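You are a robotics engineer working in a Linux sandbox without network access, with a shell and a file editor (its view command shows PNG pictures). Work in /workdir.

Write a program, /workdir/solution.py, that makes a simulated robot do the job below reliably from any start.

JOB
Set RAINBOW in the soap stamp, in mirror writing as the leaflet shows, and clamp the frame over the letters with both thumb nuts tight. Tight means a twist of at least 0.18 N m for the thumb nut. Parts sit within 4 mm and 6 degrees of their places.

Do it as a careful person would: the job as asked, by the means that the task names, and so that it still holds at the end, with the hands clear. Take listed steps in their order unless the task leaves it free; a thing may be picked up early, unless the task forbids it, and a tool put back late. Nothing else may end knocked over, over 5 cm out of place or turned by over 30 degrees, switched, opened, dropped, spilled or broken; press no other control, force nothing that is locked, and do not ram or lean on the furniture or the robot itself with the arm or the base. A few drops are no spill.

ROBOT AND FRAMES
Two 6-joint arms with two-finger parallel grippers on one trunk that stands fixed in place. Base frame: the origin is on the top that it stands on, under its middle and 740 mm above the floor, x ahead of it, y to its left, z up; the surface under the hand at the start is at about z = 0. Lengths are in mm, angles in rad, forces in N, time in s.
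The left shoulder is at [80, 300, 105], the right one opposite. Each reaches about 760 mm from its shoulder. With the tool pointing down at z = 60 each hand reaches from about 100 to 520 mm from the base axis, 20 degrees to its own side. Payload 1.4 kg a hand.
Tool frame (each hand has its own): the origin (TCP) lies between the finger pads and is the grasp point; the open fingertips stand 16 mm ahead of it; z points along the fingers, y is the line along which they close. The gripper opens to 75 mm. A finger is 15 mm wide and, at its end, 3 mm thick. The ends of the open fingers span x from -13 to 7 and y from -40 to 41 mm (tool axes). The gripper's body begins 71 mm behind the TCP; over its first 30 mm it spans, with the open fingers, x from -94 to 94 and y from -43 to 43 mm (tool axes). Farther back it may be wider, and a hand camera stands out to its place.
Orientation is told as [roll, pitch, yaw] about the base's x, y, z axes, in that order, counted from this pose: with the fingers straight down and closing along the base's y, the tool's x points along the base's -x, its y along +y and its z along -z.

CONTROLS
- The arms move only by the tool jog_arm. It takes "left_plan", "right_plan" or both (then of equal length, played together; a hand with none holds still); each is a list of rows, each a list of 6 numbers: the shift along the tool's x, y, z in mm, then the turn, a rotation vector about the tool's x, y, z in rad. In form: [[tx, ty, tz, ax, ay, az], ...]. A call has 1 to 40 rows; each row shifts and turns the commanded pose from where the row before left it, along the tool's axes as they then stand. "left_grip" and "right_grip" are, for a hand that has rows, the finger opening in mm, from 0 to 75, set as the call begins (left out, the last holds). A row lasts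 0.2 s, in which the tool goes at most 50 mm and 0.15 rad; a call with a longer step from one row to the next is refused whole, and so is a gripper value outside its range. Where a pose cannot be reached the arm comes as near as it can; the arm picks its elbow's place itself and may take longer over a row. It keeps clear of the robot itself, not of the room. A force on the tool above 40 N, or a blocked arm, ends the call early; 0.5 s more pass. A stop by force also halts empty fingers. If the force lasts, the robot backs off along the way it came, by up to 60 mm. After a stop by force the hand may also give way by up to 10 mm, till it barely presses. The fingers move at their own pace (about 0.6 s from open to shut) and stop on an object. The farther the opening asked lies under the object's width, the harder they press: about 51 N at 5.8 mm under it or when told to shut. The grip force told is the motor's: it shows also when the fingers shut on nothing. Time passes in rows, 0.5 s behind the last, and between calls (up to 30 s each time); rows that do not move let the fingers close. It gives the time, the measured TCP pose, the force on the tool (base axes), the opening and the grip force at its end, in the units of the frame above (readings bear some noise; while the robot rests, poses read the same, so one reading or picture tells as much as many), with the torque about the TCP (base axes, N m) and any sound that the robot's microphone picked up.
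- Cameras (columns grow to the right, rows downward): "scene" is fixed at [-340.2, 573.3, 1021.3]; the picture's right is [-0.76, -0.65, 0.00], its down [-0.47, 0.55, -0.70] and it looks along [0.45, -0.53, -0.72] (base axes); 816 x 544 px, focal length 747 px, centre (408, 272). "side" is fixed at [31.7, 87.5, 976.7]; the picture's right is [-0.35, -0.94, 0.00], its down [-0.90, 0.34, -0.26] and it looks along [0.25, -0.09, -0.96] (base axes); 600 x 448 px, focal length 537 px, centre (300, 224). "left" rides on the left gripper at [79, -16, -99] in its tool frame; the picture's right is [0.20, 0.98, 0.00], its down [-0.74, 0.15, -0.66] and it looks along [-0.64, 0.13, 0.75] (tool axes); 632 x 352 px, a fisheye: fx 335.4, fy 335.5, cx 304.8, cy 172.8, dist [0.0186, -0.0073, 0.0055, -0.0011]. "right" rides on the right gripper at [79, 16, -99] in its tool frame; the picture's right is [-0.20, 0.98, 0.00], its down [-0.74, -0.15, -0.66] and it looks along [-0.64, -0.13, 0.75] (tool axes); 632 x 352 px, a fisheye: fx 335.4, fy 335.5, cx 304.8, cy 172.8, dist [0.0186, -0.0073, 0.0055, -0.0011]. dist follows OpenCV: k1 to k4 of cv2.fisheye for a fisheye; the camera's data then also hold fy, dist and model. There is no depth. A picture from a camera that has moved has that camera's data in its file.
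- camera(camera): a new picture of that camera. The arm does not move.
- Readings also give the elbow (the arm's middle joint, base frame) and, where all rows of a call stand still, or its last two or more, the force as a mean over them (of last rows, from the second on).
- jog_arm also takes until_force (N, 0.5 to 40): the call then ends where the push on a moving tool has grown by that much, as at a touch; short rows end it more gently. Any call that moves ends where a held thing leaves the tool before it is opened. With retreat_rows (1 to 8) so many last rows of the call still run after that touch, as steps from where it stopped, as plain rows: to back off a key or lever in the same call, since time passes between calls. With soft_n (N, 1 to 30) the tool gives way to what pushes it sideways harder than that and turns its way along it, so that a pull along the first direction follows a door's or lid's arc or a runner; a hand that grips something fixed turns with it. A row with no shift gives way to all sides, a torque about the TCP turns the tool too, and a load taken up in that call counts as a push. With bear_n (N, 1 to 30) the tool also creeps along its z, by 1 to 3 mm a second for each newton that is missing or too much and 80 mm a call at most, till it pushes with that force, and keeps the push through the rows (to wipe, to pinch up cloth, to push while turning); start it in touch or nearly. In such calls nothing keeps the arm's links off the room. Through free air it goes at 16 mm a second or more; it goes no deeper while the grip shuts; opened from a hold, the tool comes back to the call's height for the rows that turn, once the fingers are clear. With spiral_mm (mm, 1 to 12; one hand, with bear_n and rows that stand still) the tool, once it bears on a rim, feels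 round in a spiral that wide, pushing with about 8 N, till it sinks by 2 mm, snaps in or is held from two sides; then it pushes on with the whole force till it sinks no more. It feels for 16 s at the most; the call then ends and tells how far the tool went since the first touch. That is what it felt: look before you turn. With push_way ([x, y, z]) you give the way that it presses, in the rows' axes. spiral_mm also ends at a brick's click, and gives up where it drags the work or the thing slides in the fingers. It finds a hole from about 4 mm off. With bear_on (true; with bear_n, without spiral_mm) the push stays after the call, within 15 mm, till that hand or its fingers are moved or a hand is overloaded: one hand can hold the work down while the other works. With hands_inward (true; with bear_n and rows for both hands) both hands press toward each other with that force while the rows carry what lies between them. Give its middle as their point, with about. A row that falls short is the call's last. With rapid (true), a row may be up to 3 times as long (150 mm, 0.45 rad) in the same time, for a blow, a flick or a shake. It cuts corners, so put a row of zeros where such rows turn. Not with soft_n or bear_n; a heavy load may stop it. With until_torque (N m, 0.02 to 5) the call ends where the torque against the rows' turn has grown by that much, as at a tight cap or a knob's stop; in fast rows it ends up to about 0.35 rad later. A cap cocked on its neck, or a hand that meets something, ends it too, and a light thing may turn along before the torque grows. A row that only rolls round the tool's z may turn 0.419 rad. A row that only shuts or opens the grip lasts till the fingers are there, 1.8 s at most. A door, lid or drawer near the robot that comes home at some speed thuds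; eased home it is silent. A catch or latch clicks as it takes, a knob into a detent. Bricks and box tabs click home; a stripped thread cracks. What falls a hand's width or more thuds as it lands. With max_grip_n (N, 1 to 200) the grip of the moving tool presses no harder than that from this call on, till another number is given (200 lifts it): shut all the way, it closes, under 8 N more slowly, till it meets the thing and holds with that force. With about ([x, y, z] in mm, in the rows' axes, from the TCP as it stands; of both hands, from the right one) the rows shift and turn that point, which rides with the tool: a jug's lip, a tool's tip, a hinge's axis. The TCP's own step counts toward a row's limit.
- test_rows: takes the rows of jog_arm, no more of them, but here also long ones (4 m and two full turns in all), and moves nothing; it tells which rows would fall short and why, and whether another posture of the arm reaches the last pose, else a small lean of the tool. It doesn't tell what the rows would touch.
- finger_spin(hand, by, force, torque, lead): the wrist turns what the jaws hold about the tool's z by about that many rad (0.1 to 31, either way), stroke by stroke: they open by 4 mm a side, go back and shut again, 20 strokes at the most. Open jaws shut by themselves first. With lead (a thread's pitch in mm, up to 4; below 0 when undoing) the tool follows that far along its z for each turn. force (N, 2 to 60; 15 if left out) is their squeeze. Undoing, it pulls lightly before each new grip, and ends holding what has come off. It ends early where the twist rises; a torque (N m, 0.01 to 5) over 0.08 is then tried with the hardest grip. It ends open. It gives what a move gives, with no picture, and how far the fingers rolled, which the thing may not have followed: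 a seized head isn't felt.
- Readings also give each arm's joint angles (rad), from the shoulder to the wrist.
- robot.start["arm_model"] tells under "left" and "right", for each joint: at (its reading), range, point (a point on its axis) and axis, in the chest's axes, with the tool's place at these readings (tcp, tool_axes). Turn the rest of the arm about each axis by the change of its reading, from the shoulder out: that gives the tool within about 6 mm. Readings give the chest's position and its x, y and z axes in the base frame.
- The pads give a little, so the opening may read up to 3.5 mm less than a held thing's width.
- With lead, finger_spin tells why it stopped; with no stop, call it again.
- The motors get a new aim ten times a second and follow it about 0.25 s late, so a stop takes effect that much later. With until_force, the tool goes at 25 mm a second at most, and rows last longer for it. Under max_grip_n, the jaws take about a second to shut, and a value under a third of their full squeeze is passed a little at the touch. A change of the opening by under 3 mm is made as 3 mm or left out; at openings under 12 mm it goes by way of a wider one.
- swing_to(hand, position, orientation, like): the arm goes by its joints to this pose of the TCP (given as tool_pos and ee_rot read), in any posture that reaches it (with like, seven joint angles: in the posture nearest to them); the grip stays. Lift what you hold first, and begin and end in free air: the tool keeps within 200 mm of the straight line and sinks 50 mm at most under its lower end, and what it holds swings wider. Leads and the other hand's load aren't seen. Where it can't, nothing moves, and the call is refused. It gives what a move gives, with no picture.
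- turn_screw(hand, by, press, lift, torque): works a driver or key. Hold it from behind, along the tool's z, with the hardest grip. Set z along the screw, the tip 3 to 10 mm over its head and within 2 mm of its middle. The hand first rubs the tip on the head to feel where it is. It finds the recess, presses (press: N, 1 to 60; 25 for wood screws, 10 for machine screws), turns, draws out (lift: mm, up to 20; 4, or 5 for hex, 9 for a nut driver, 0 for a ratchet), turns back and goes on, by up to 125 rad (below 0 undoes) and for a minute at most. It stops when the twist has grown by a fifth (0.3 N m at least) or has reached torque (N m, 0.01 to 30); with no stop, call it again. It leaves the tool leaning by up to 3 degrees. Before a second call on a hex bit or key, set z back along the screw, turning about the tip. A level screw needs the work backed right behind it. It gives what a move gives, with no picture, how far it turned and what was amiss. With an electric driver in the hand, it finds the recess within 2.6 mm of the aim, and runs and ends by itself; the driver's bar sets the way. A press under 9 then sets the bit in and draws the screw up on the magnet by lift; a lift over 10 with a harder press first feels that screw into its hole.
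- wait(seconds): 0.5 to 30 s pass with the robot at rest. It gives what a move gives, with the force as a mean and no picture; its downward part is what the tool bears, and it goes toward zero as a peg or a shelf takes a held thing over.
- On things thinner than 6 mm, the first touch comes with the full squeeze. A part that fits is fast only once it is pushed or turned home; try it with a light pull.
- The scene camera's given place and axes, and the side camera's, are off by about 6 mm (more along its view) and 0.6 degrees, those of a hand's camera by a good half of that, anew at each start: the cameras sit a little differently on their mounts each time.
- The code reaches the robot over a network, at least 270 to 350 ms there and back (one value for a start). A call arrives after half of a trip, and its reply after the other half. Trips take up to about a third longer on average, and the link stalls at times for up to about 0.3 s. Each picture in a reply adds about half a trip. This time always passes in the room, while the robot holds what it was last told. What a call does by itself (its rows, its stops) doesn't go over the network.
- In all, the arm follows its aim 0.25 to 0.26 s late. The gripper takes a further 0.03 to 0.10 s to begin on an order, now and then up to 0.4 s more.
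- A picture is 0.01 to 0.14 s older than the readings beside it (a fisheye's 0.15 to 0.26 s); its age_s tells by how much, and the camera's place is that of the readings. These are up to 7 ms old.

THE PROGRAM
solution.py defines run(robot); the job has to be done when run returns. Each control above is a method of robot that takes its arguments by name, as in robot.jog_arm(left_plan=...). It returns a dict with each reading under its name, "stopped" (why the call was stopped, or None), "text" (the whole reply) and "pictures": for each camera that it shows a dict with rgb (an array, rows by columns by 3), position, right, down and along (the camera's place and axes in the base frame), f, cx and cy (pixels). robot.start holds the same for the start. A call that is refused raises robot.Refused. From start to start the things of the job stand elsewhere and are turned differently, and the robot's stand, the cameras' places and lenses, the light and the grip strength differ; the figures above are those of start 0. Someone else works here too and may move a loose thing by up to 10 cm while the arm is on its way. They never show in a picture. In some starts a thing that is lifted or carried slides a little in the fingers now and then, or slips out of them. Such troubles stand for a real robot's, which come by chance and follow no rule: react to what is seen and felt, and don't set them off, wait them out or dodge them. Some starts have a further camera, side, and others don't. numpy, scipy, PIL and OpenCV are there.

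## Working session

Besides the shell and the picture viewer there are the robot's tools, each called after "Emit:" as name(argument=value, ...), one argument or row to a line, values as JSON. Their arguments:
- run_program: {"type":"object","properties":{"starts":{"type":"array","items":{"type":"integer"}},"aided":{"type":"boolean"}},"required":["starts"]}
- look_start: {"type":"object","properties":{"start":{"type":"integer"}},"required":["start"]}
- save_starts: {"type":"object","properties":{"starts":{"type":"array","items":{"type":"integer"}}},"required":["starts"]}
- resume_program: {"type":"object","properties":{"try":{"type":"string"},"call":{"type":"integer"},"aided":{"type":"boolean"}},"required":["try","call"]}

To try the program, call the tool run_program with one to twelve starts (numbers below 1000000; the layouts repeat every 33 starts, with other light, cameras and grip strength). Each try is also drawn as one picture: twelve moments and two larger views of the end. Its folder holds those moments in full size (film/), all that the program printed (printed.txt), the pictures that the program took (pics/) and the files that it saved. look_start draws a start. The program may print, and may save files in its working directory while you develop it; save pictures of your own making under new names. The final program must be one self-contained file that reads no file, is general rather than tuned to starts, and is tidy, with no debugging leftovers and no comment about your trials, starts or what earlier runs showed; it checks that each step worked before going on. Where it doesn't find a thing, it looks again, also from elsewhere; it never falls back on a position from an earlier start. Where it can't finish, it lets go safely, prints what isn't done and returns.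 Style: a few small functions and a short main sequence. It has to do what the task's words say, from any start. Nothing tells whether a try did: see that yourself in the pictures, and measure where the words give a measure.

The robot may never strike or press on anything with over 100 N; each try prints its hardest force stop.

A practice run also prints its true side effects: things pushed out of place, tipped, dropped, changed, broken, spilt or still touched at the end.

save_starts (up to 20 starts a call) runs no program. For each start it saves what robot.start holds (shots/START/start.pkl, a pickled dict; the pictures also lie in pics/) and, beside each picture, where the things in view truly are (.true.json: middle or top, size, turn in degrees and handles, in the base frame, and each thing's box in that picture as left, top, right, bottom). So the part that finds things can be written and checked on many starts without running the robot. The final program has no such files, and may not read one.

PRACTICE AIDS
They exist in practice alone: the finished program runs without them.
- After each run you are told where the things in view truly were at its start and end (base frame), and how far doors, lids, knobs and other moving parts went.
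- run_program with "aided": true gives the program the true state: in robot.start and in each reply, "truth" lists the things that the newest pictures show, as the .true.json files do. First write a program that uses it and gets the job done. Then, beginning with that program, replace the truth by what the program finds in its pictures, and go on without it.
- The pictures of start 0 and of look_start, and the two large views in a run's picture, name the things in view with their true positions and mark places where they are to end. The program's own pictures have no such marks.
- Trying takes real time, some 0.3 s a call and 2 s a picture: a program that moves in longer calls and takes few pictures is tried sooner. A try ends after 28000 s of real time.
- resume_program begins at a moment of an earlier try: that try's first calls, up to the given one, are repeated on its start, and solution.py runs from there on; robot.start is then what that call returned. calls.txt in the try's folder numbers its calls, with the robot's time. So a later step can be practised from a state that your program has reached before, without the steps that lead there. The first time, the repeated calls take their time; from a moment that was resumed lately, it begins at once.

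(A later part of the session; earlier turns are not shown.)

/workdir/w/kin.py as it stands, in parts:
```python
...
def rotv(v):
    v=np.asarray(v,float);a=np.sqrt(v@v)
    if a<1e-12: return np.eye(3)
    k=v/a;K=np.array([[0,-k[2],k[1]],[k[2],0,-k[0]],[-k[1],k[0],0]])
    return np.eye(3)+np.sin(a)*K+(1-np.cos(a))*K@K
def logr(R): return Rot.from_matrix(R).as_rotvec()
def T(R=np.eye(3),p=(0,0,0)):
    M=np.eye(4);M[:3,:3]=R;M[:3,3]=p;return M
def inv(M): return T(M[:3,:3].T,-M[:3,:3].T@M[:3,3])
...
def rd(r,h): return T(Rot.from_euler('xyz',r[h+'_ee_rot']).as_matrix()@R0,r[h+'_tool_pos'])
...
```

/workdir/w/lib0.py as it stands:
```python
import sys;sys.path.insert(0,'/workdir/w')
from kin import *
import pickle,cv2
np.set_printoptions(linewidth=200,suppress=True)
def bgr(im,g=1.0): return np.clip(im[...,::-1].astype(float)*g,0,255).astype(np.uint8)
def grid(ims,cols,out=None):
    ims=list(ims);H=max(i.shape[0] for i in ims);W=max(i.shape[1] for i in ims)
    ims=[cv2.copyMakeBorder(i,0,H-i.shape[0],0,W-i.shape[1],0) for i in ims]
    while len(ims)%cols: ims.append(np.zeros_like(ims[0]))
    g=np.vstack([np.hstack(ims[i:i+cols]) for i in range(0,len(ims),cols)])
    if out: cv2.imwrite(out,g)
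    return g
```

View /workdir/w/a.png

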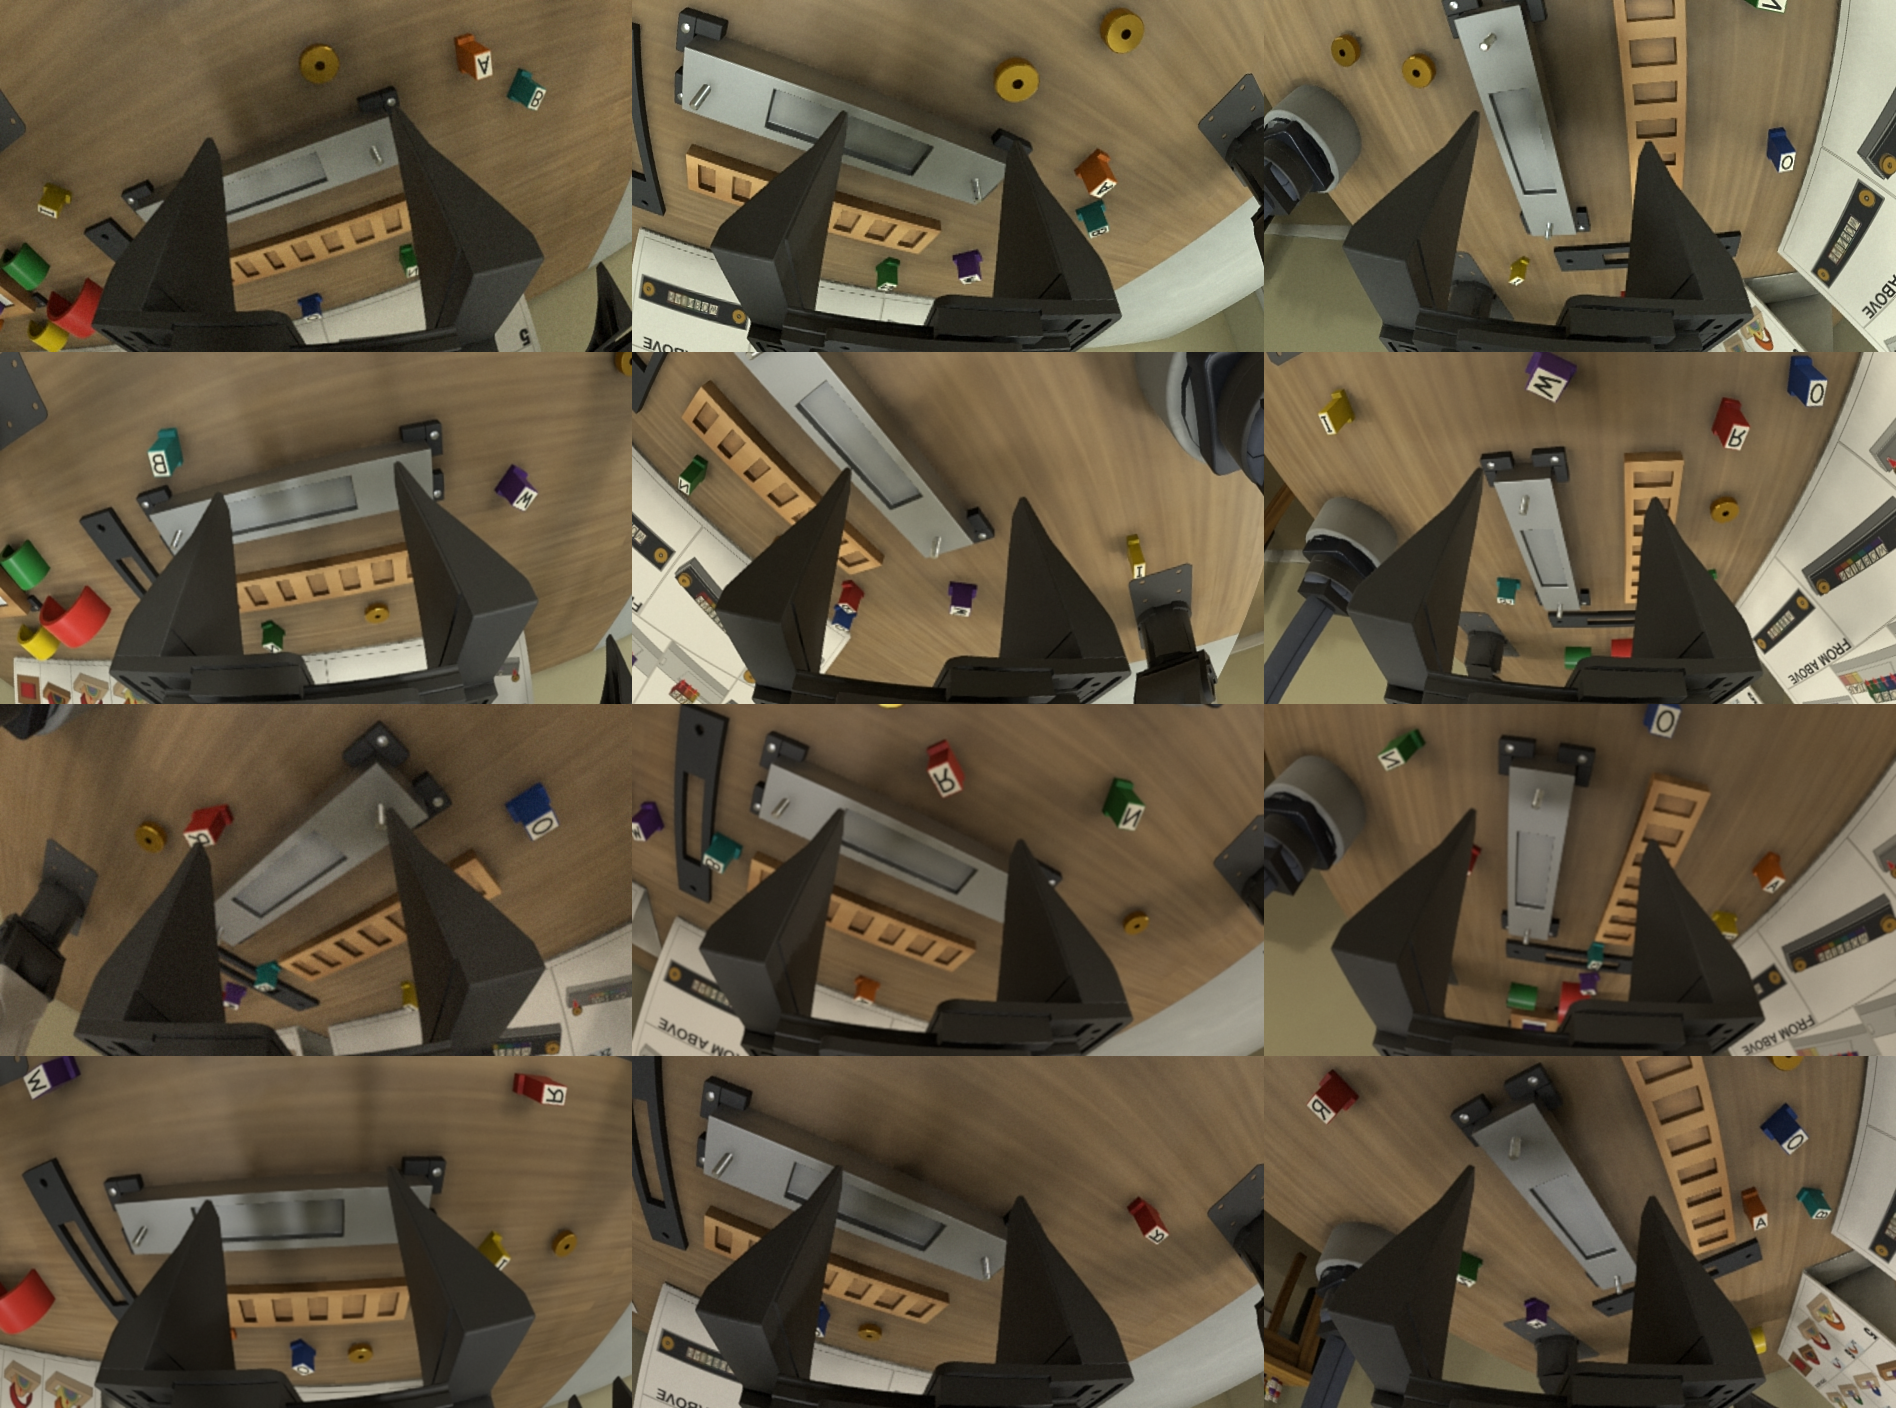

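View /workdir/w/b.png

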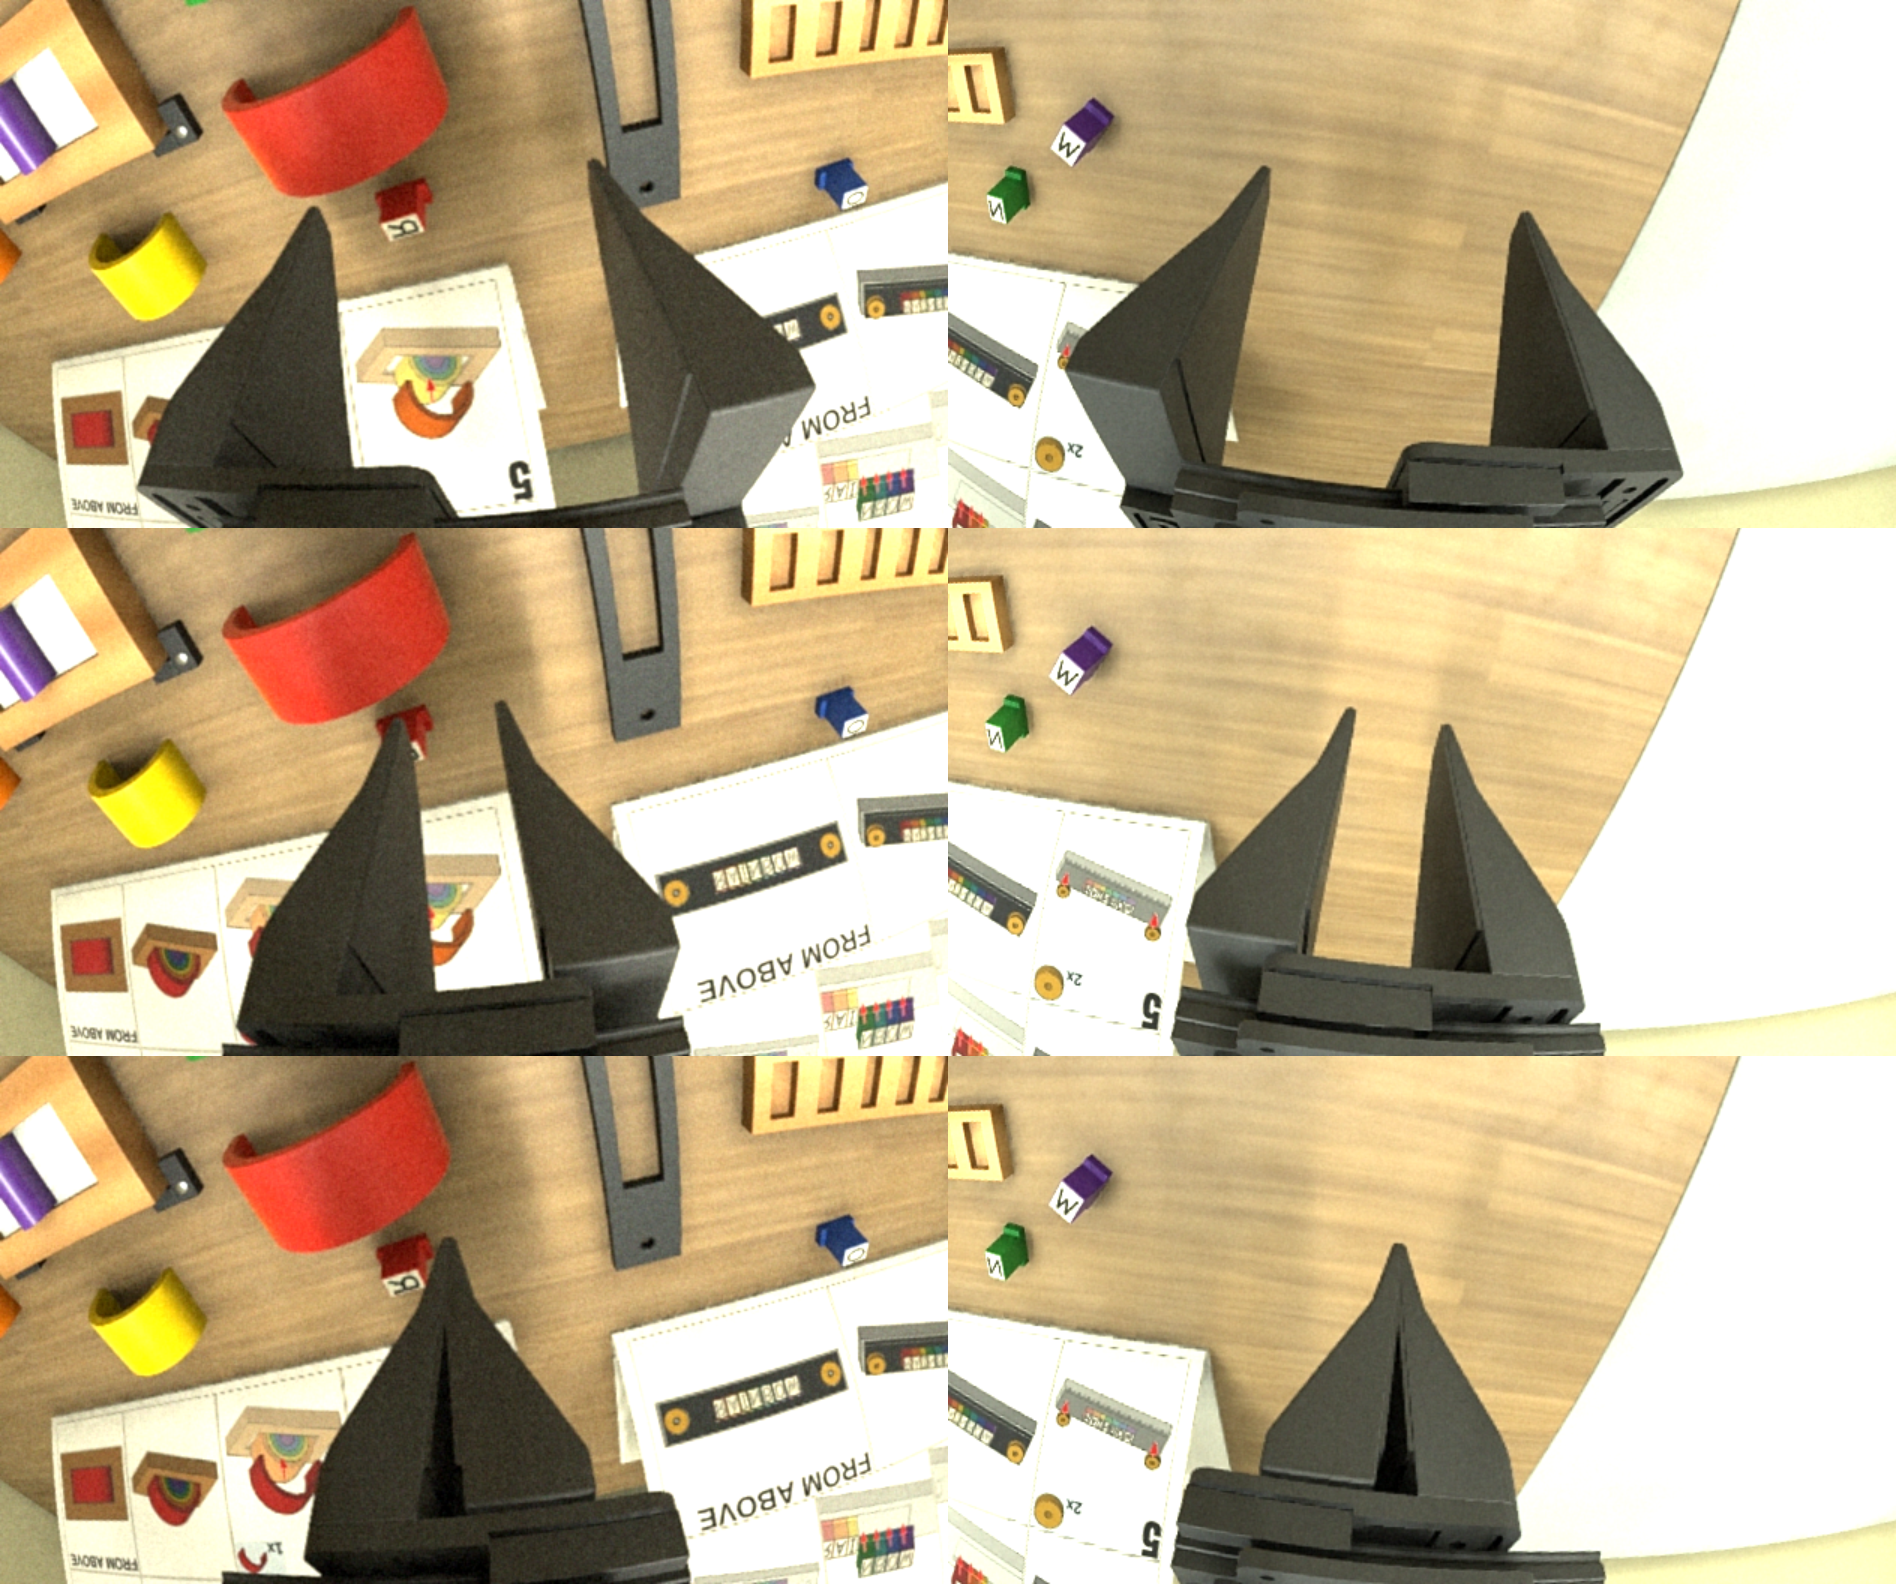

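```bash
cd /workdir; python3 - <<'E'
import sys;sys.path.insert(0,'w')
from lib0 import *
for st in (3,10,14,18):
    L=pickle.load(open(f'runs/006_start{st}/log.pkl','rb'))
    for h in ('right','left'):
        i=[i for i,r in enumerate(L) if r['tag']=='finger' and r['hand']==h]
        p=L[i[2]]['pictures'][h];N=rd(L[i[2]-1],h)
        C=T(np.array([p['right'],p['down'],p['along']]).T,p['position'])
        X=inv(N)@C; print(st,h,p['f'],p['fy'],p['cx'],p['cy'],p['dist'],X[:3,3].round(2),X[:3,:3].T.round(3).ravel())
    s=pickle.load(open(f'shots/{st}/start.pkl','rb'))
    for h in ('right','left'):
        p=s['pictures'][h];N=rd(s,h)
        C=T(np.array([p['right'],p['down'],p['along']]).T,p['position'])
        X=inv(N)@C; print('   ',h,X[:3,3].round(2),X[:3,:3].T.round(3).ravel())
L=pickle.load(open(f'runs/006_start10/log.pkl','rb'))
P=[r['pictures'][r['hand']]['rgb'] for r in L if r['tag']=='stamp']
grid([cv2.resize(bgr(P[i],1.3),None,fx=1.0,fy=1.0) for i in range(4,49,4)],3,'w/a.png')
E
```

```text
3 right 335.4 335.5 304.8 172.8 [ 0.0186 -0.0073  0.0055 -0.0011] [ 78.37  16.49 -99.52] [-0.204  0.979  0.001 -0.738 -0.153 -0.658 -0.644 -0.135  0.753]
3 left 335.4 335.5 304.8 172.8 [ 0.0186 -0.0073  0.0055 -0.0011] [ 78.71 -16.45 -99.49] [ 0.201  0.98   0.001 -0.738  0.152 -0.657 -0.644  0.131  0.754]
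    right [ 78.34  16.34 -99.61] [-0.203  0.979  0.    -0.739 -0.153 -0.656 -0.643 -0.134  0.754]
    left [ 78.3  -16.65 -99.45] [ 0.202  0.979  0.001 -0.739  0.153 -0.657 -0.643  0.132  0.754]
10 right 335.4 335.5 304.8 172.8 [ 0.0186 -0.0073  0.0055 -0.0011] [ 79.49  16.06 -99.6 ] [-0.203  0.979 -0.001 -0.739 -0.153 -0.656 -0.643 -0.133  0.755]
10 left 335.4 335.5 304.8 172.8 [ 0.0186 -0.0073  0.0055 -0.0011] [ 79.25 -16.3  -99.81] [ 0.204  0.979 -0.001 -0.739  0.154 -0.656 -0.642  0.134  0.755]
    right [ 79.38  16.55 -99.46] [-0.202  0.979  0.    -0.738 -0.152 -0.657 -0.643 -0.133  0.754]
    left [ 79.43 -16.48 -99.65] [ 0.203  0.979  0.    -0.739  0.154 -0.656 -0.642  0.133  0.755]
14 right 335.4 335.5 304.8 172.8 [ 0.0186 -0.0073  0.0055 -0.0011] [ 78.89  16.67 -99.48] [-0.205  0.979 -0.001 -0.738 -0.155 -0.657 -0.643 -0.134  0.754]
14 left 335.4 335.5 304.8 172.8 [ 0.0186 -0.0073  0.0055 -0.0011] [ 78.74 -15.9  -99.47] [ 0.201  0.98   0.    -0.738  0.151 -0.657 -0.644  0.131  0.753]
    right [ 79.07  16.94 -99.42] [-0.205  0.979 -0.    -0.737 -0.155 -0.658 -0.644 -0.135  0.753]
    left [ 78.53 -15.69 -99.86] [ 0.2    0.98  -0.    -0.739  0.151 -0.657 -0.643  0.132  0.754]
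18 right 335.4 335.5 304.8 172.8 [ 0.0186 -0.0073  0.0055 -0.0011] [ 79.38  16.84 -99.28] [-0.203  0.979  0.    -0.739 -0.153 -0.656 -0.643 -0.133  0.754]
18 left 335.4 335.5 304.8 172.8 [ 0.0186 -0.0073  0.0055 -0.0011] [ 79.48 -16.1  -99.4 ] [ 0.204  0.979 -0.    -0.738  0.153 -0.657 -0.643  0.134  0.754]
    right [ 78.95  17.11 -99.24] [-0.203  0.979  0.    -0.739 -0.153 -0.656 -0.643 -0.133  0.755]
    left [ 78.76 -16.19 -99.98] [ 0.203  0.979 -0.    -0.739  0.153 -0.656 -0.643  0.133  0.754]
```

```bash
cd /workdir; python3 - <<'E'
import sys;sys.path.insert(0,'w')
from lib0 import *
def c(f,x0,y0,x1,y1,s,g=1.6):
    im=cv2.imread(f)[y0:y1,x0:x1]
    return cv2.resize(np.clip(im*float(g),0,255).astype(np.uint8),None,fx=s,fy=s,interpolation=cv2.INTER_CUBIC)
P='runs/004_start0/pics/'
grid([c(P+'023_right.png',190,0,520,330,2.8),c(P+'025_right.png',190,0,520,330,2.8),c(P+'018_right.png',100,0,430,200,2.8),c(P+'018_right.png',300,0,630,200,2.8)],2,'w/b.png')
E
```

```text
(no output)
```

View /workdir/w/b.png

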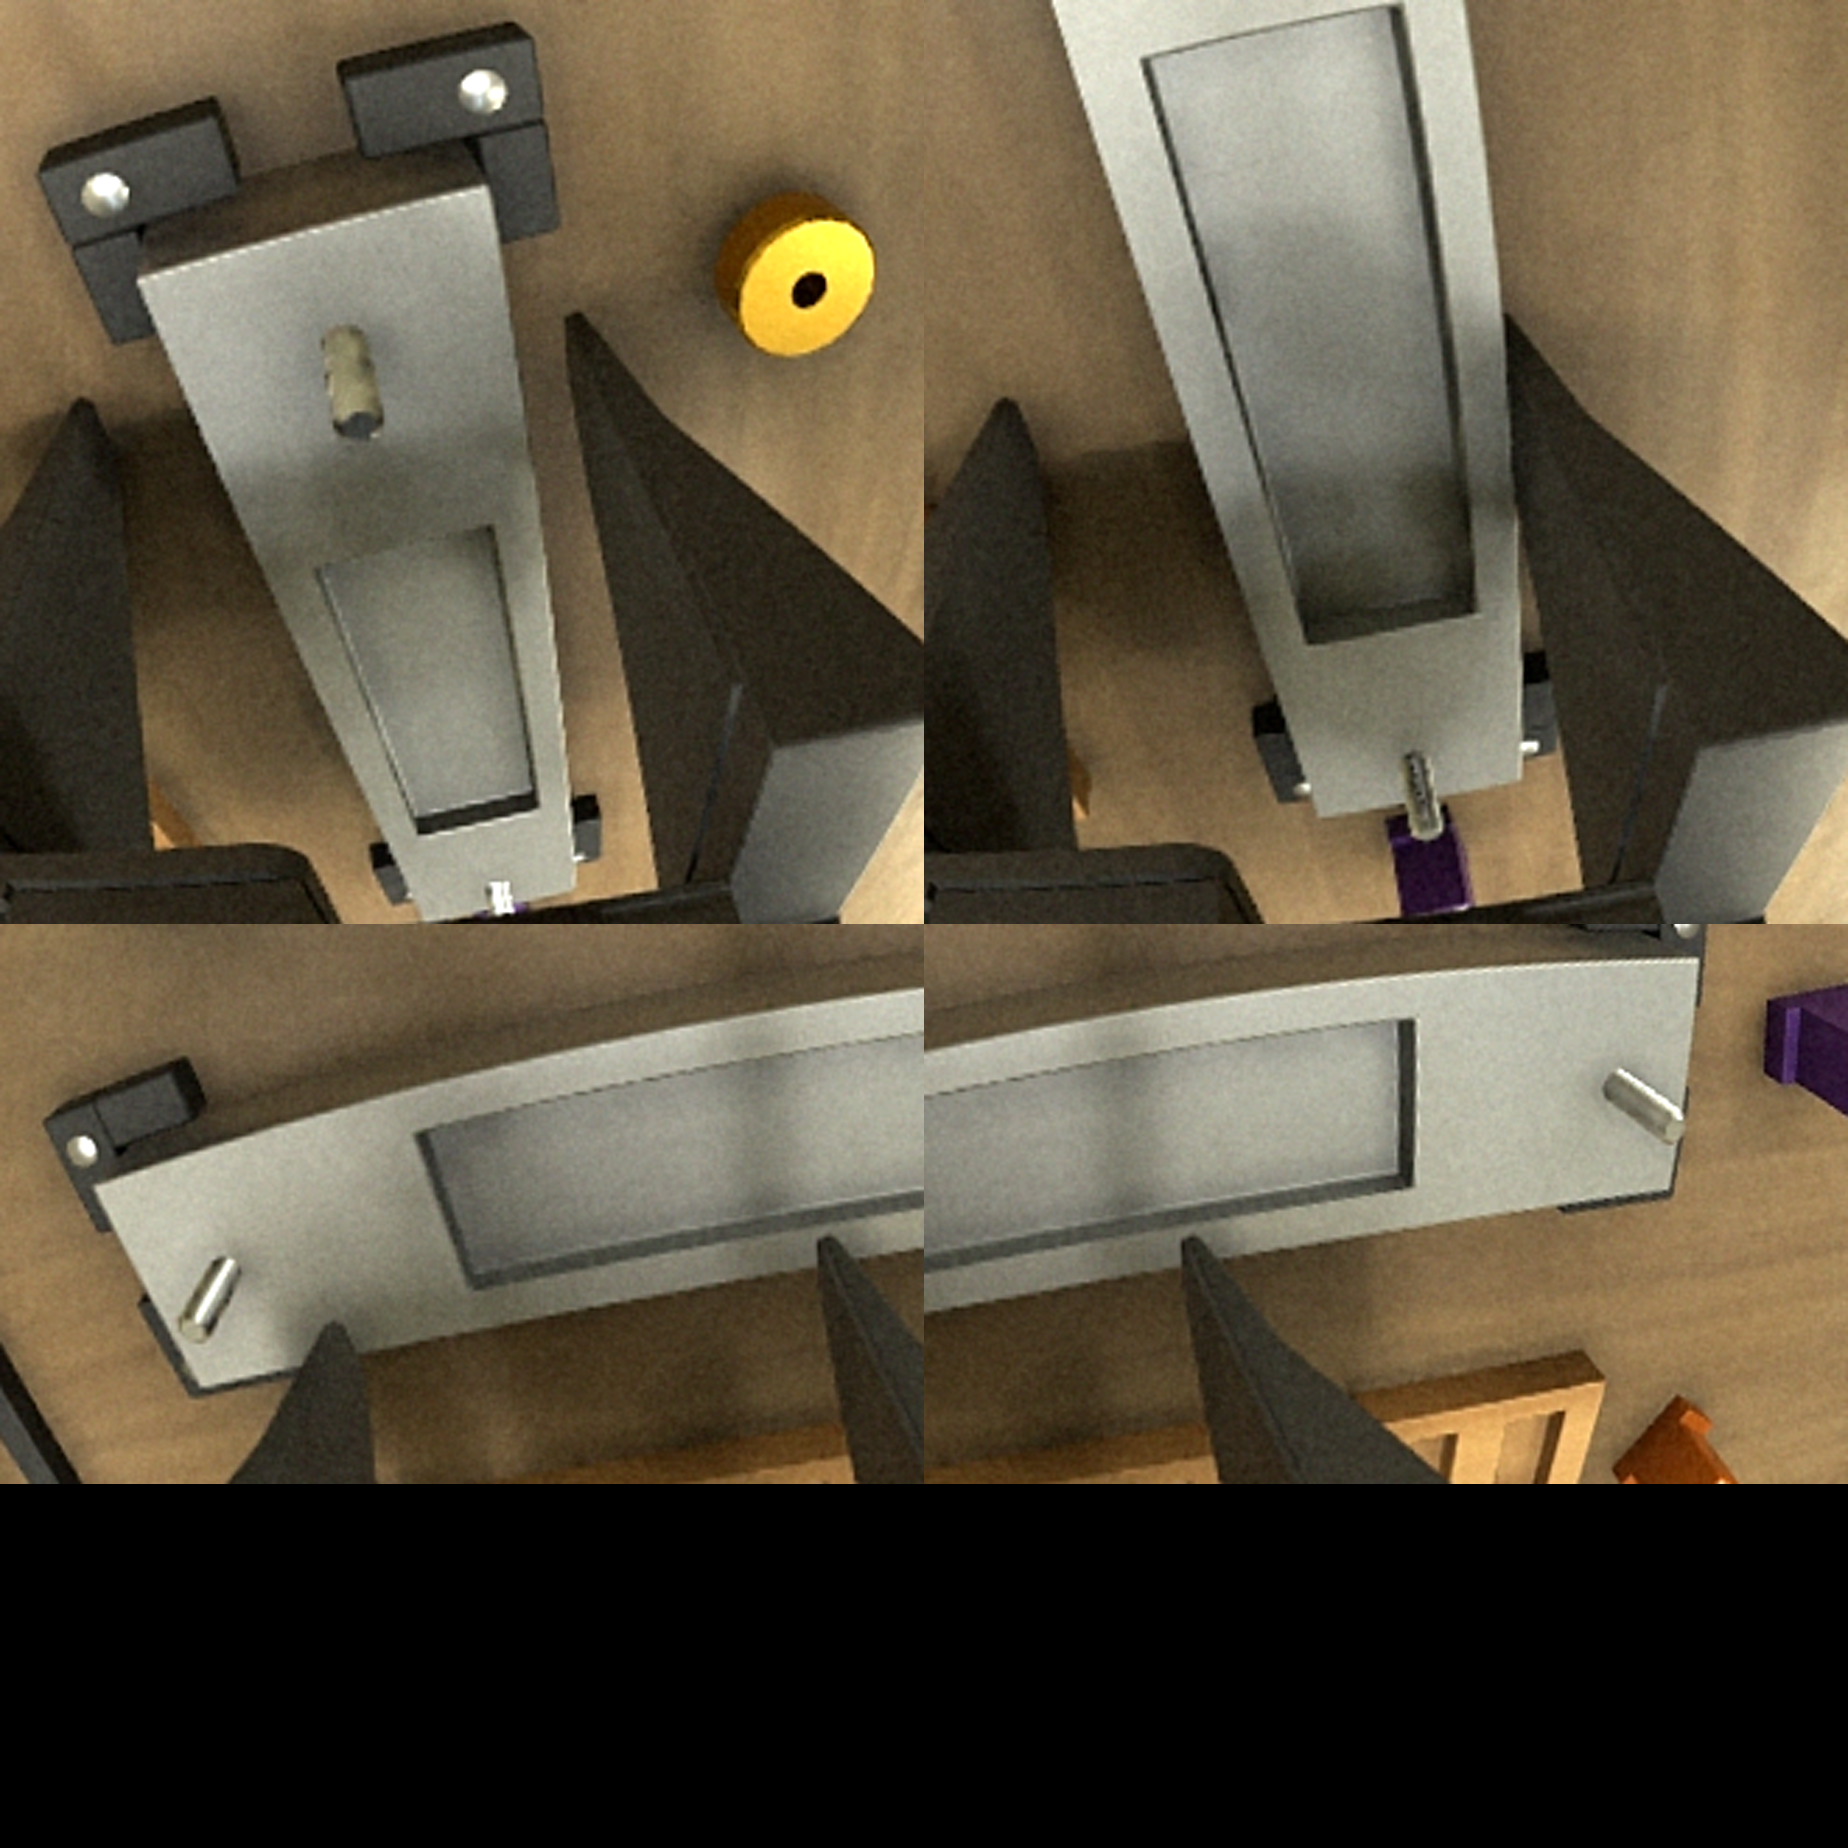

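```bash
cd /workdir; cat > w/vis0.py <<'E'
from lib0 import *
from scipy.spatial import ConvexHull
def xf(M,P): return P@M[:3,:3].T+M[:3,3]
def twist(v): return T(rotv(v[3:]),v[:3])
def flat(x,y,yaw,z=0): return T(rotv([0,0,yaw]),[x,y,z])
class View:
    def __init__(s,p):
        s.rgb=p['rgb'].astype(np.float32);s.h,s.w=s.rgb.shape[:2]
        s.pose=T(Rot.from_matrix(np.array([p['right'],p['down'],p['along']]).T).as_matrix(),p['position'])
        s.f=np.array([p['f'],p.get('fy',p['f'])]);s.c=np.array([p['cx'],p['cy']]);s.k=p.get('dist')
    def proj(s,P):
        if s.k is None: return P[...,:2]/np.maximum(P[...,2:],1e-3)*s.f+s.c
        r=np.hypot(P[...,0],P[...,1])+1e-9;t=np.arctan2(r,P[...,2]);u=t*t;k=s.k
        return P[...,:2]*(t*(1+u*(k[0]+u*(k[1]+u*(k[2]+u*k[3]))))/r)[...,None]*s.f+s.c
    def rays(s,px):
        d=(np.asarray(px,float)-s.c)/s.f;r=np.hypot(d[...,0],d[...,1])+1e-9
        if s.k is None: t=np.arctan(r)
        else:
            t=r.copy();k=s.k
            for _ in range(5): u=t*t;t=r/(1+u*(k[0]+u*(k[1]+u*(k[2]+u*k[3]))))
        return np.concatenate([d*(np.sin(t)/r)[...,None],np.cos(t)[...,None]],-1)
    def at(s,px,img=None):
        px=px.astype(np.float32);sh=px.shape[:-1];px=px.reshape(len(px),-1,2)
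        o=cv2.remap(s.rgb if img is None else img,px[...,0],px[...,1],cv2.INTER_LINEAR,borderMode=cv2.BORDER_REPLICATE)
        return o.reshape(sh+(-1,))
def boxv(x0,x1,y0,y1,z0,z1): return np.array([[x,y,z] for x in (x0,x1) for y in (y0,y1) for z in (z0,z1)],float)
def cylv(x,y,r,z0,z1,n=16):
    a=np.arange(n)*2*np.pi/n
    return np.array([[x+r*np.cos(t),y+r*np.sin(t),z] for t in a for z in (z0,z1)])
def planes(V): return np.unique(ConvexHull(V).equations.round(5),axis=0)
def blocked(P,eye,pl,grow):
    a=P@pl[:,:3].T+pl[:,3]-grow;b=pl[:,:3]@eye+pl[:,3]-grow
    with np.errstate(all='ignore'): t=a/(a-b)
    lo=np.where((a>0)&(b<=0),t,0).max(1);hi=np.where((a<=0)&(b>0),t,1).min(1)
    return (lo<hi)&~((a>0)&(b>0)).any(1)
def line(a,b,n):
    a=np.array(a,float);b=np.array(b,float);u=(np.arange(n)+.75)/(n+.5)
    return np.c_[a+u[:,None]*(b-a),np.tile((b-a)/np.linalg.norm(b-a),(n,1))]
def rect(hx,hy,z,nx,ny,cx=0,cy=0):
    c=[(cx-hx,cy-hy,z),(cx+hx,cy-hy,z),(cx+hx,cy+hy,z),(cx-hx,cy+hy,z)]
    return [line(c[i],c[(i+1)%4],(nx,ny)[i%2]) for i in range(4)]
def ring(x,y,r,z,n):
    a=np.arange(n)*2*np.pi/n
    return np.c_[x+r*np.cos(a),y+r*np.sin(a),0*a+z,-np.sin(a),np.cos(a),0*a]
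def sides(x,y,r,z0,z1,eye,n):
    d=eye[:2]-[x,y];a=np.arctan2(d[1],d[0]);b=np.arccos(min(.99,r/np.hypot(*d)))
    return [line((x+r*np.cos(t),y+r*np.sin(t),z0),(x+r*np.cos(t),y+r*np.sin(t),z1),n) for t in (a-b,a+b)]
MIX=np.array([[.58,.58,.58],[1.4,-1.4,0],[.8,.8,-1.6]],np.float32)
def profile(v,px,nrm,reach,along=1.5):
    o=np.arange(-reach-1,reach+1.01,.5);tg=nrm[:,::-1]*[1,-1]
    G=px[:,None,None]+o[None,:,None,None]*nrm[:,None,None]+np.array([-1,0,1])[None,None,:,None]*along*tg[:,None,None]
    I=v.at(G).mean(2)@MIX.T
    D=I[:,3:-1]-I[:,1:-3]+.5*(I[:,4:]-I[:,:-4])
    return o[2:-2],np.sqrt((D*D).sum(-1))/np.sqrt(I[:,2:-2,0]+30)
def screen(v,Pc,Tc):
    px=v.proj(Pc);t=v.proj(Pc+.1*Tc)-px;l=np.linalg.norm(t,axis=1)+1e-9
    return px,np.c_[-t[:,1],t[:,0]]/l[:,None],l
def peaks(o,S,sig):
    pk=np.zeros_like(S);pk[:,1:-1]=np.where((S[:,1:-1]>=S[:,:-2])&(S[:,1:-1]>S[:,2:]),S[:,1:-1],0)
    sc=np.minimum(pk,3+.2*pk)*np.exp(-.5*(o/sig)**2);i=np.clip(sc.argmax(1),1,len(o)-2);r=np.arange(len(S))
    a,b,c=S[r,i-1],S[r,i],S[r,i+1]
    return o[i]+.25*np.clip((a-c)/(a-2*b+c-1e-9),-1,1),np.where(sc[r,i]>0,b,0)
def draw(v,pts,g=1.5,s=2,roi=None):
    im=cv2.resize(bgr(v.rgb,g),None,fx=s,fy=s,interpolation=cv2.INTER_CUBIC)
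    for P,c in pts:
        for p in P:
            if np.abs(p).max()<3000: cv2.circle(im,(int(((p[0]+.5)*s-.5)*16),int(((p[1]+.5)*s-.5)*16)),12,c,-1,cv2.LINE_AA,4)
    if roi is not None: im=im[int(roi[1]*s):int(roi[3]*s),int(roi[0]*s):int(roi[2]*s)]
    return im
def mount(h):
    sg=1 if h=='right' else -1
    return T(Rot.from_matrix(np.array([[-.203*sg,.979,0],[-.7385,-.153*sg,-.6567],[-.643,-.1333*sg,.754]]).T).as_matrix(),[79,16.4*sg,-99.5])
E
cat > w/cal1.py <<'E'
from vis0 import *
def stamp(g,eye):
    L,W,H,pl,pw,pd,sx,sr,sz=g
    E=rect(L/2,W/2,H,70,14)+rect(pl/2,pw/2,H,32,10)+rect(pl/2,pw/2,H-pd,32,10)
    for x in (-sx,sx): E+=[ring(x,0,sr,sz,12)]+sides(x,0,sr,H,sz,eye,6)
    ids=np.concatenate([[i]*len(e) for i,e in enumerate(E)])
    return np.vstack(E),ids
def solids(g):
    L,W,H,pl,pw,pd,sx,sr,sz=g
    return [planes(v) for v in (boxv(-L/2,-pl/2,-W/2,W/2,0,H),boxv(pl/2,L/2,-W/2,W/2,0,H),boxv(-L/2,L/2,-W/2,-pw/2,0,H),boxv(-L/2,L/2,pw/2,W/2,0,H),cylv(-sx,0,sr,H,sz),cylv(sx,0,sr,H,sz))]
G=np.array([210,44,20,98,30,5,85,3,40.])
def load(st,run='006'):
    L=pickle.load(open(f'/workdir/runs/{run}_start{st}/log.pkl','rb'));out=[]
    for h in ('right','left'):
        I=[i for i,r in enumerate(L) if r['tag']=='stamp' and r['hand']==h]
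        A=np.array([L[i]['pictures'][h]['rgb'].astype(np.float32).mean(2) for i in I])
        m=(np.percentile(A,85,axis=0)<np.median(A[:,:100])*.85).astype(np.uint8);m[:90]=0
        m=cv2.dilate(cv2.morphologyEx(m,cv2.MORPH_OPEN,np.ones((3,3))),np.ones((13,13)));m[300:,90:550]=1
        for i in I:
            v=View(L[i]['pictures'][h]);v.mask=m;v.hand=h;v.st=st;v.r=L[i-1];out.append(v)
    return out
def vis(v,X,E,S):
    eye=inv(X)[:3,3];px,n,l=screen(v,xf(X,E[:,:3]),E[:,3:]@X[:3,:3].T)
    ok=(px>4).all(1)&(px<[v.w-5,v.h-5]).all(1)
    q=np.clip(px.round().astype(int),0,[v.w-1,v.h-1]);ok&=v.mask[q[:,1],q[:,0]]==0
    for pl in S: ok&=~blocked(E[:,:3],eye,pl,-.15)
    return px,n,ok
def fit(v,X,g,S,sigs):
    for sig in sigs:
        E,ids=stamp(g,inv(X)[:3,3]);px,n,ok=vis(v,X,E,S);E=E[ok];px=px[ok];n=n[ok]
        if len(E)<20: return X,None
        d,w=peaks(*profile(v,px,n,int(2*sig+1)),sig);w=np.clip((w-1)/3,0,1)
        J=np.array([((v.proj(xf(X@twist(e*1e-3),E[:,:3]))-px)*n).sum(1)*1e3 for e in np.eye(6)]).T
        x=np.zeros(6)
        for _ in range(6):
            ww=w/(1+((d-J@x)/(.25*sig+.1))**2);x=np.linalg.solve(J.T@(J*ww[:,None])+np.diag([.01]*3+[100]*3)*sig,J.T@(ww*d))
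        X=X@twist(x)
    return X,dict(ok=ok,ids=ids[ok],px=px,n=n,d=d,w=w,ww=ww,J=J,res=d-J@x)
def coarse(v,X,g,S):
    from itertools import product
    gx=cv2.GaussianBlur(v.rgb,(0,0),1.5);gray=(gx[...,2]/(gx[...,0]+5));
    ex=cv2.Sobel(gray,cv2.CV_32F,1,0);ey=cv2.Sobel(gray,cv2.CV_32F,0,1);EG=np.dstack([ex,ey])*(1-v.mask[...,None]).astype(np.float32)
    E,ids=stamp(g,inv(X)[:3,3]);E=E[ids<4][::2];best=[]
    for c in np.radians(np.arange(-6,6.1,1.5)):
      for dz in (-8,0,8):
        Y=twist(np.array([0,0,dz,0,0,c]))@X;Pc=xf(Y,E[:,:3]);px,n,l=screen(v,Pc,E[:,3:]@Y[:3,:3].T)
        ab=np.radians(np.array(list(product(np.arange(-8,8.1,.5),repeat=2))));R=Rot.from_rotvec(np.c_[ab,0*ab[:,0]]).as_matrix()
        Q=v.proj(np.einsum('kij,nj->kni',R,Pc));ins=(Q>0).all(2)&(Q<[v.w,v.h]).all(2)
        sc=(np.clip(-(v.at(Q,EG)*n).sum(2),0,.4)*ins).sum(1);i=sc.argmax();best.append((sc[i],T(R[i])@Y))
    return max(best,key=lambda b:b[0])[1]
if __name__=='__main__':
    S=solids(G);V=[];ims=[]
    for st in (3,10,14,18):
        for v in load(st):
            X0=inv(v.pose)@flat(217,-40,-np.pi/2);X=coarse(v,X0,G,S);X,r=fit(v,X,G,S,[5,4,3,3,2,2,1.5,1])
            v.X=X;v.fit=r;V.append(v)
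            D=flat(217,-40,-np.pi/2)@inv(X)@inv(mount(v.hand));N=v.pose@inv(mount(v.hand))
            if st==10: print(st,v.hand,(D[:3,3]-N[:3,3]).round(1),np.degrees(logr(D[:3,:3]@N[:3,:3].T)).round(1),round(r['ww'].sum()/r['w'].sum(),2),len(r['w']))
    pickle.dump(V,open('/workdir/w/V.pkl','wb'))
    grid([draw(v,[(v.fit['px'],(0,255,0))],s=1.5) for v in V[5::25]],2,'/workdir/w/a.png')
E
cd w; time python3 cal1.py
```

```text
10 right [  8.8 -11.9  -2.9] [-3.9 -0.4  1.6] 0.58 270
10 right [  8.4 -12.5  -3.8] [-4.4 -1.6  1.3] 0.67 228
10 right [  6.9 -13.2   0.2] [-3.8  1.   1.9] 0.63 306
10 right [  8.2 -14.9  -2.9] [-3.8 -1.   1.4] 0.71 229
10 right [  8.  -12.6  -0.6] [-3.8  0.1  1.7] 0.56 254
10 right [ 12.3 -14.4 -17.6] [-3.6 -4.9  1.5] 0.6 191
10 right [ 10.    0.2 -15. ] [-4.3 -3.1  1.4] 0.75 199
10 right [  9.8 -15.    2.1] [-3.4  1.5  1.6] 0.68 200
10 right [ 6.4 -4.1 -6.3] [-4.8 -4.6  0.8] 0.69 262
10 right [ 2.6 -1.9 -7.7] [-4.8 -6.8  1.2] 0.64 281
10 right [ 7.5 -1.  -7.1] [-5.2 -3.4  1.1] 0.7 295
10 right [ 9.6 -9.3  2.6] [-4.5 -0.3  1.7] 0.6 323
10 right [  7.8 -13.4  -5.8] [-5.  -2.3  0.9] 0.68 336
10 right [ 13.4 -12.9   1.5] [-4.   3.2  1.9] 0.65 370
10 right [  8.3 -12.9  -1.7] [-4.1  2.2  1.7] 0.67 339
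10 right [  8.  -13.3  -0.8] [-3.9  1.5  1.4] 0.68 370
10 right [  8.6 -10.3   3.2] [-4.8 -1.2  1.5] 0.6 354
10 right [  5.1 -11.8   0.7] [-4.3  0.   1.6] 0.63 339
10 right [11.7 -9.9  4.1] [-5.  -0.4  1.7] 0.63 321
10 right [ 9.6 -9.1  3.2] [-4.4  1.   2.2] 0.64 301
10 left [ 1.7  0.7 -0.9] [0.3 0.2 5.4] 0.64 283
10 left [ 2.7 -1.7 -4.9] [ 1.1 -1.2  5.9] 0.63 237
10 left [  4.2  13.6 -15.4] [ 0.2 -4.7  5.6] 0.74 234
10 left [ 0.8  1.7 -9.4] [ 1.5 -3.3  5.8] 0.6 315
10 left [  1.9   5.3 -13.3] [ 1.3 -3.7  5.8] 0.69 294
10 left [ -0.9   4.8 -13.6] [ 2.2 -5.2  6. ] 0.67 257
10 left [-2.2  1.3 -0.9] [ 1.6 -0.1  5.8] 0.63 258
10 left [-3.9  1.5 -2.2] [ 1.  -0.5  5.9] 0.67 265
10 left [-3.8 10.  -5.8] [-0.7 -1.1  4. ] 0.6 191
10 left [-4.7  4.3 -2.7] [ 0.8 -1.7  5.7] 0.65 279
10 left [ -1.4  -3.5 -11.2] [ 0.7 -2.2  5.8] 0.65 272
10 left [-5.8  5.  -1. ] [ 1.  -0.8  5.5] 0.63 252
10 left [ -6.9  -7.6 -17. ] [ 1.  -7.5  5.3] 0.7 239
10 left [ -5.8   0.1 -12.5] [ 1.1 -6.9  5.6] 0.6 307
10 left [-4.9  7.  -1.6] [ 1.2 -0.4  5.6] 0.67 311
10 left [-4.3  5.4 -1.3] [ 0.3 -1.3  5.8] 0.66 304
10 left [-4.4  7.4 -0.5] [ 1.  -1.   5.9] 0.66 324
10 left [-4.1  9.5  0.3] [2.1 1.  5.5] 0.6 338
10 left [-2.5 10.5  1.3] [2.1 1.2 5.9] 0.6 338
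10 left [-2.   7.4  1.1] [ 1.4 -0.3  5.8] 0.64 340
10 left [18.8 12.9  9.9] [ 2.2 17.7  5.6] 0.69 311
10 left [-2.9  8.7  0.4] [ 1.9 -0.2  5.4] 0.62 370
10 left [-2.6  7.6 -0.2] [ 1.5 -1.2  5.8] 0.66 355
10 left [-6.1 10.1  0.6] [ 1.9 -1.2  5.5] 0.67 370
10 left [-1.2 10.  -1.3] [ 0.5 -1.   5.7] 0.64 299
10 left [-1.3  8.4 -0.9] [ 1.7 -0.4  5.5] 0.64 325
10 left [-1.5  9.   0.4] [ 1.4 -1.8  5.6] 0.53 372
10 left [-1.2 10.4 -1. ] [1.9 1.  5.4] 0.7 338
10 left [ 3.8 -2.4 -7.7] [2.2 4.6 5.6] 0.71 338
real	1m46.109s
user	1m44.153s
sys	0m2.008s
```

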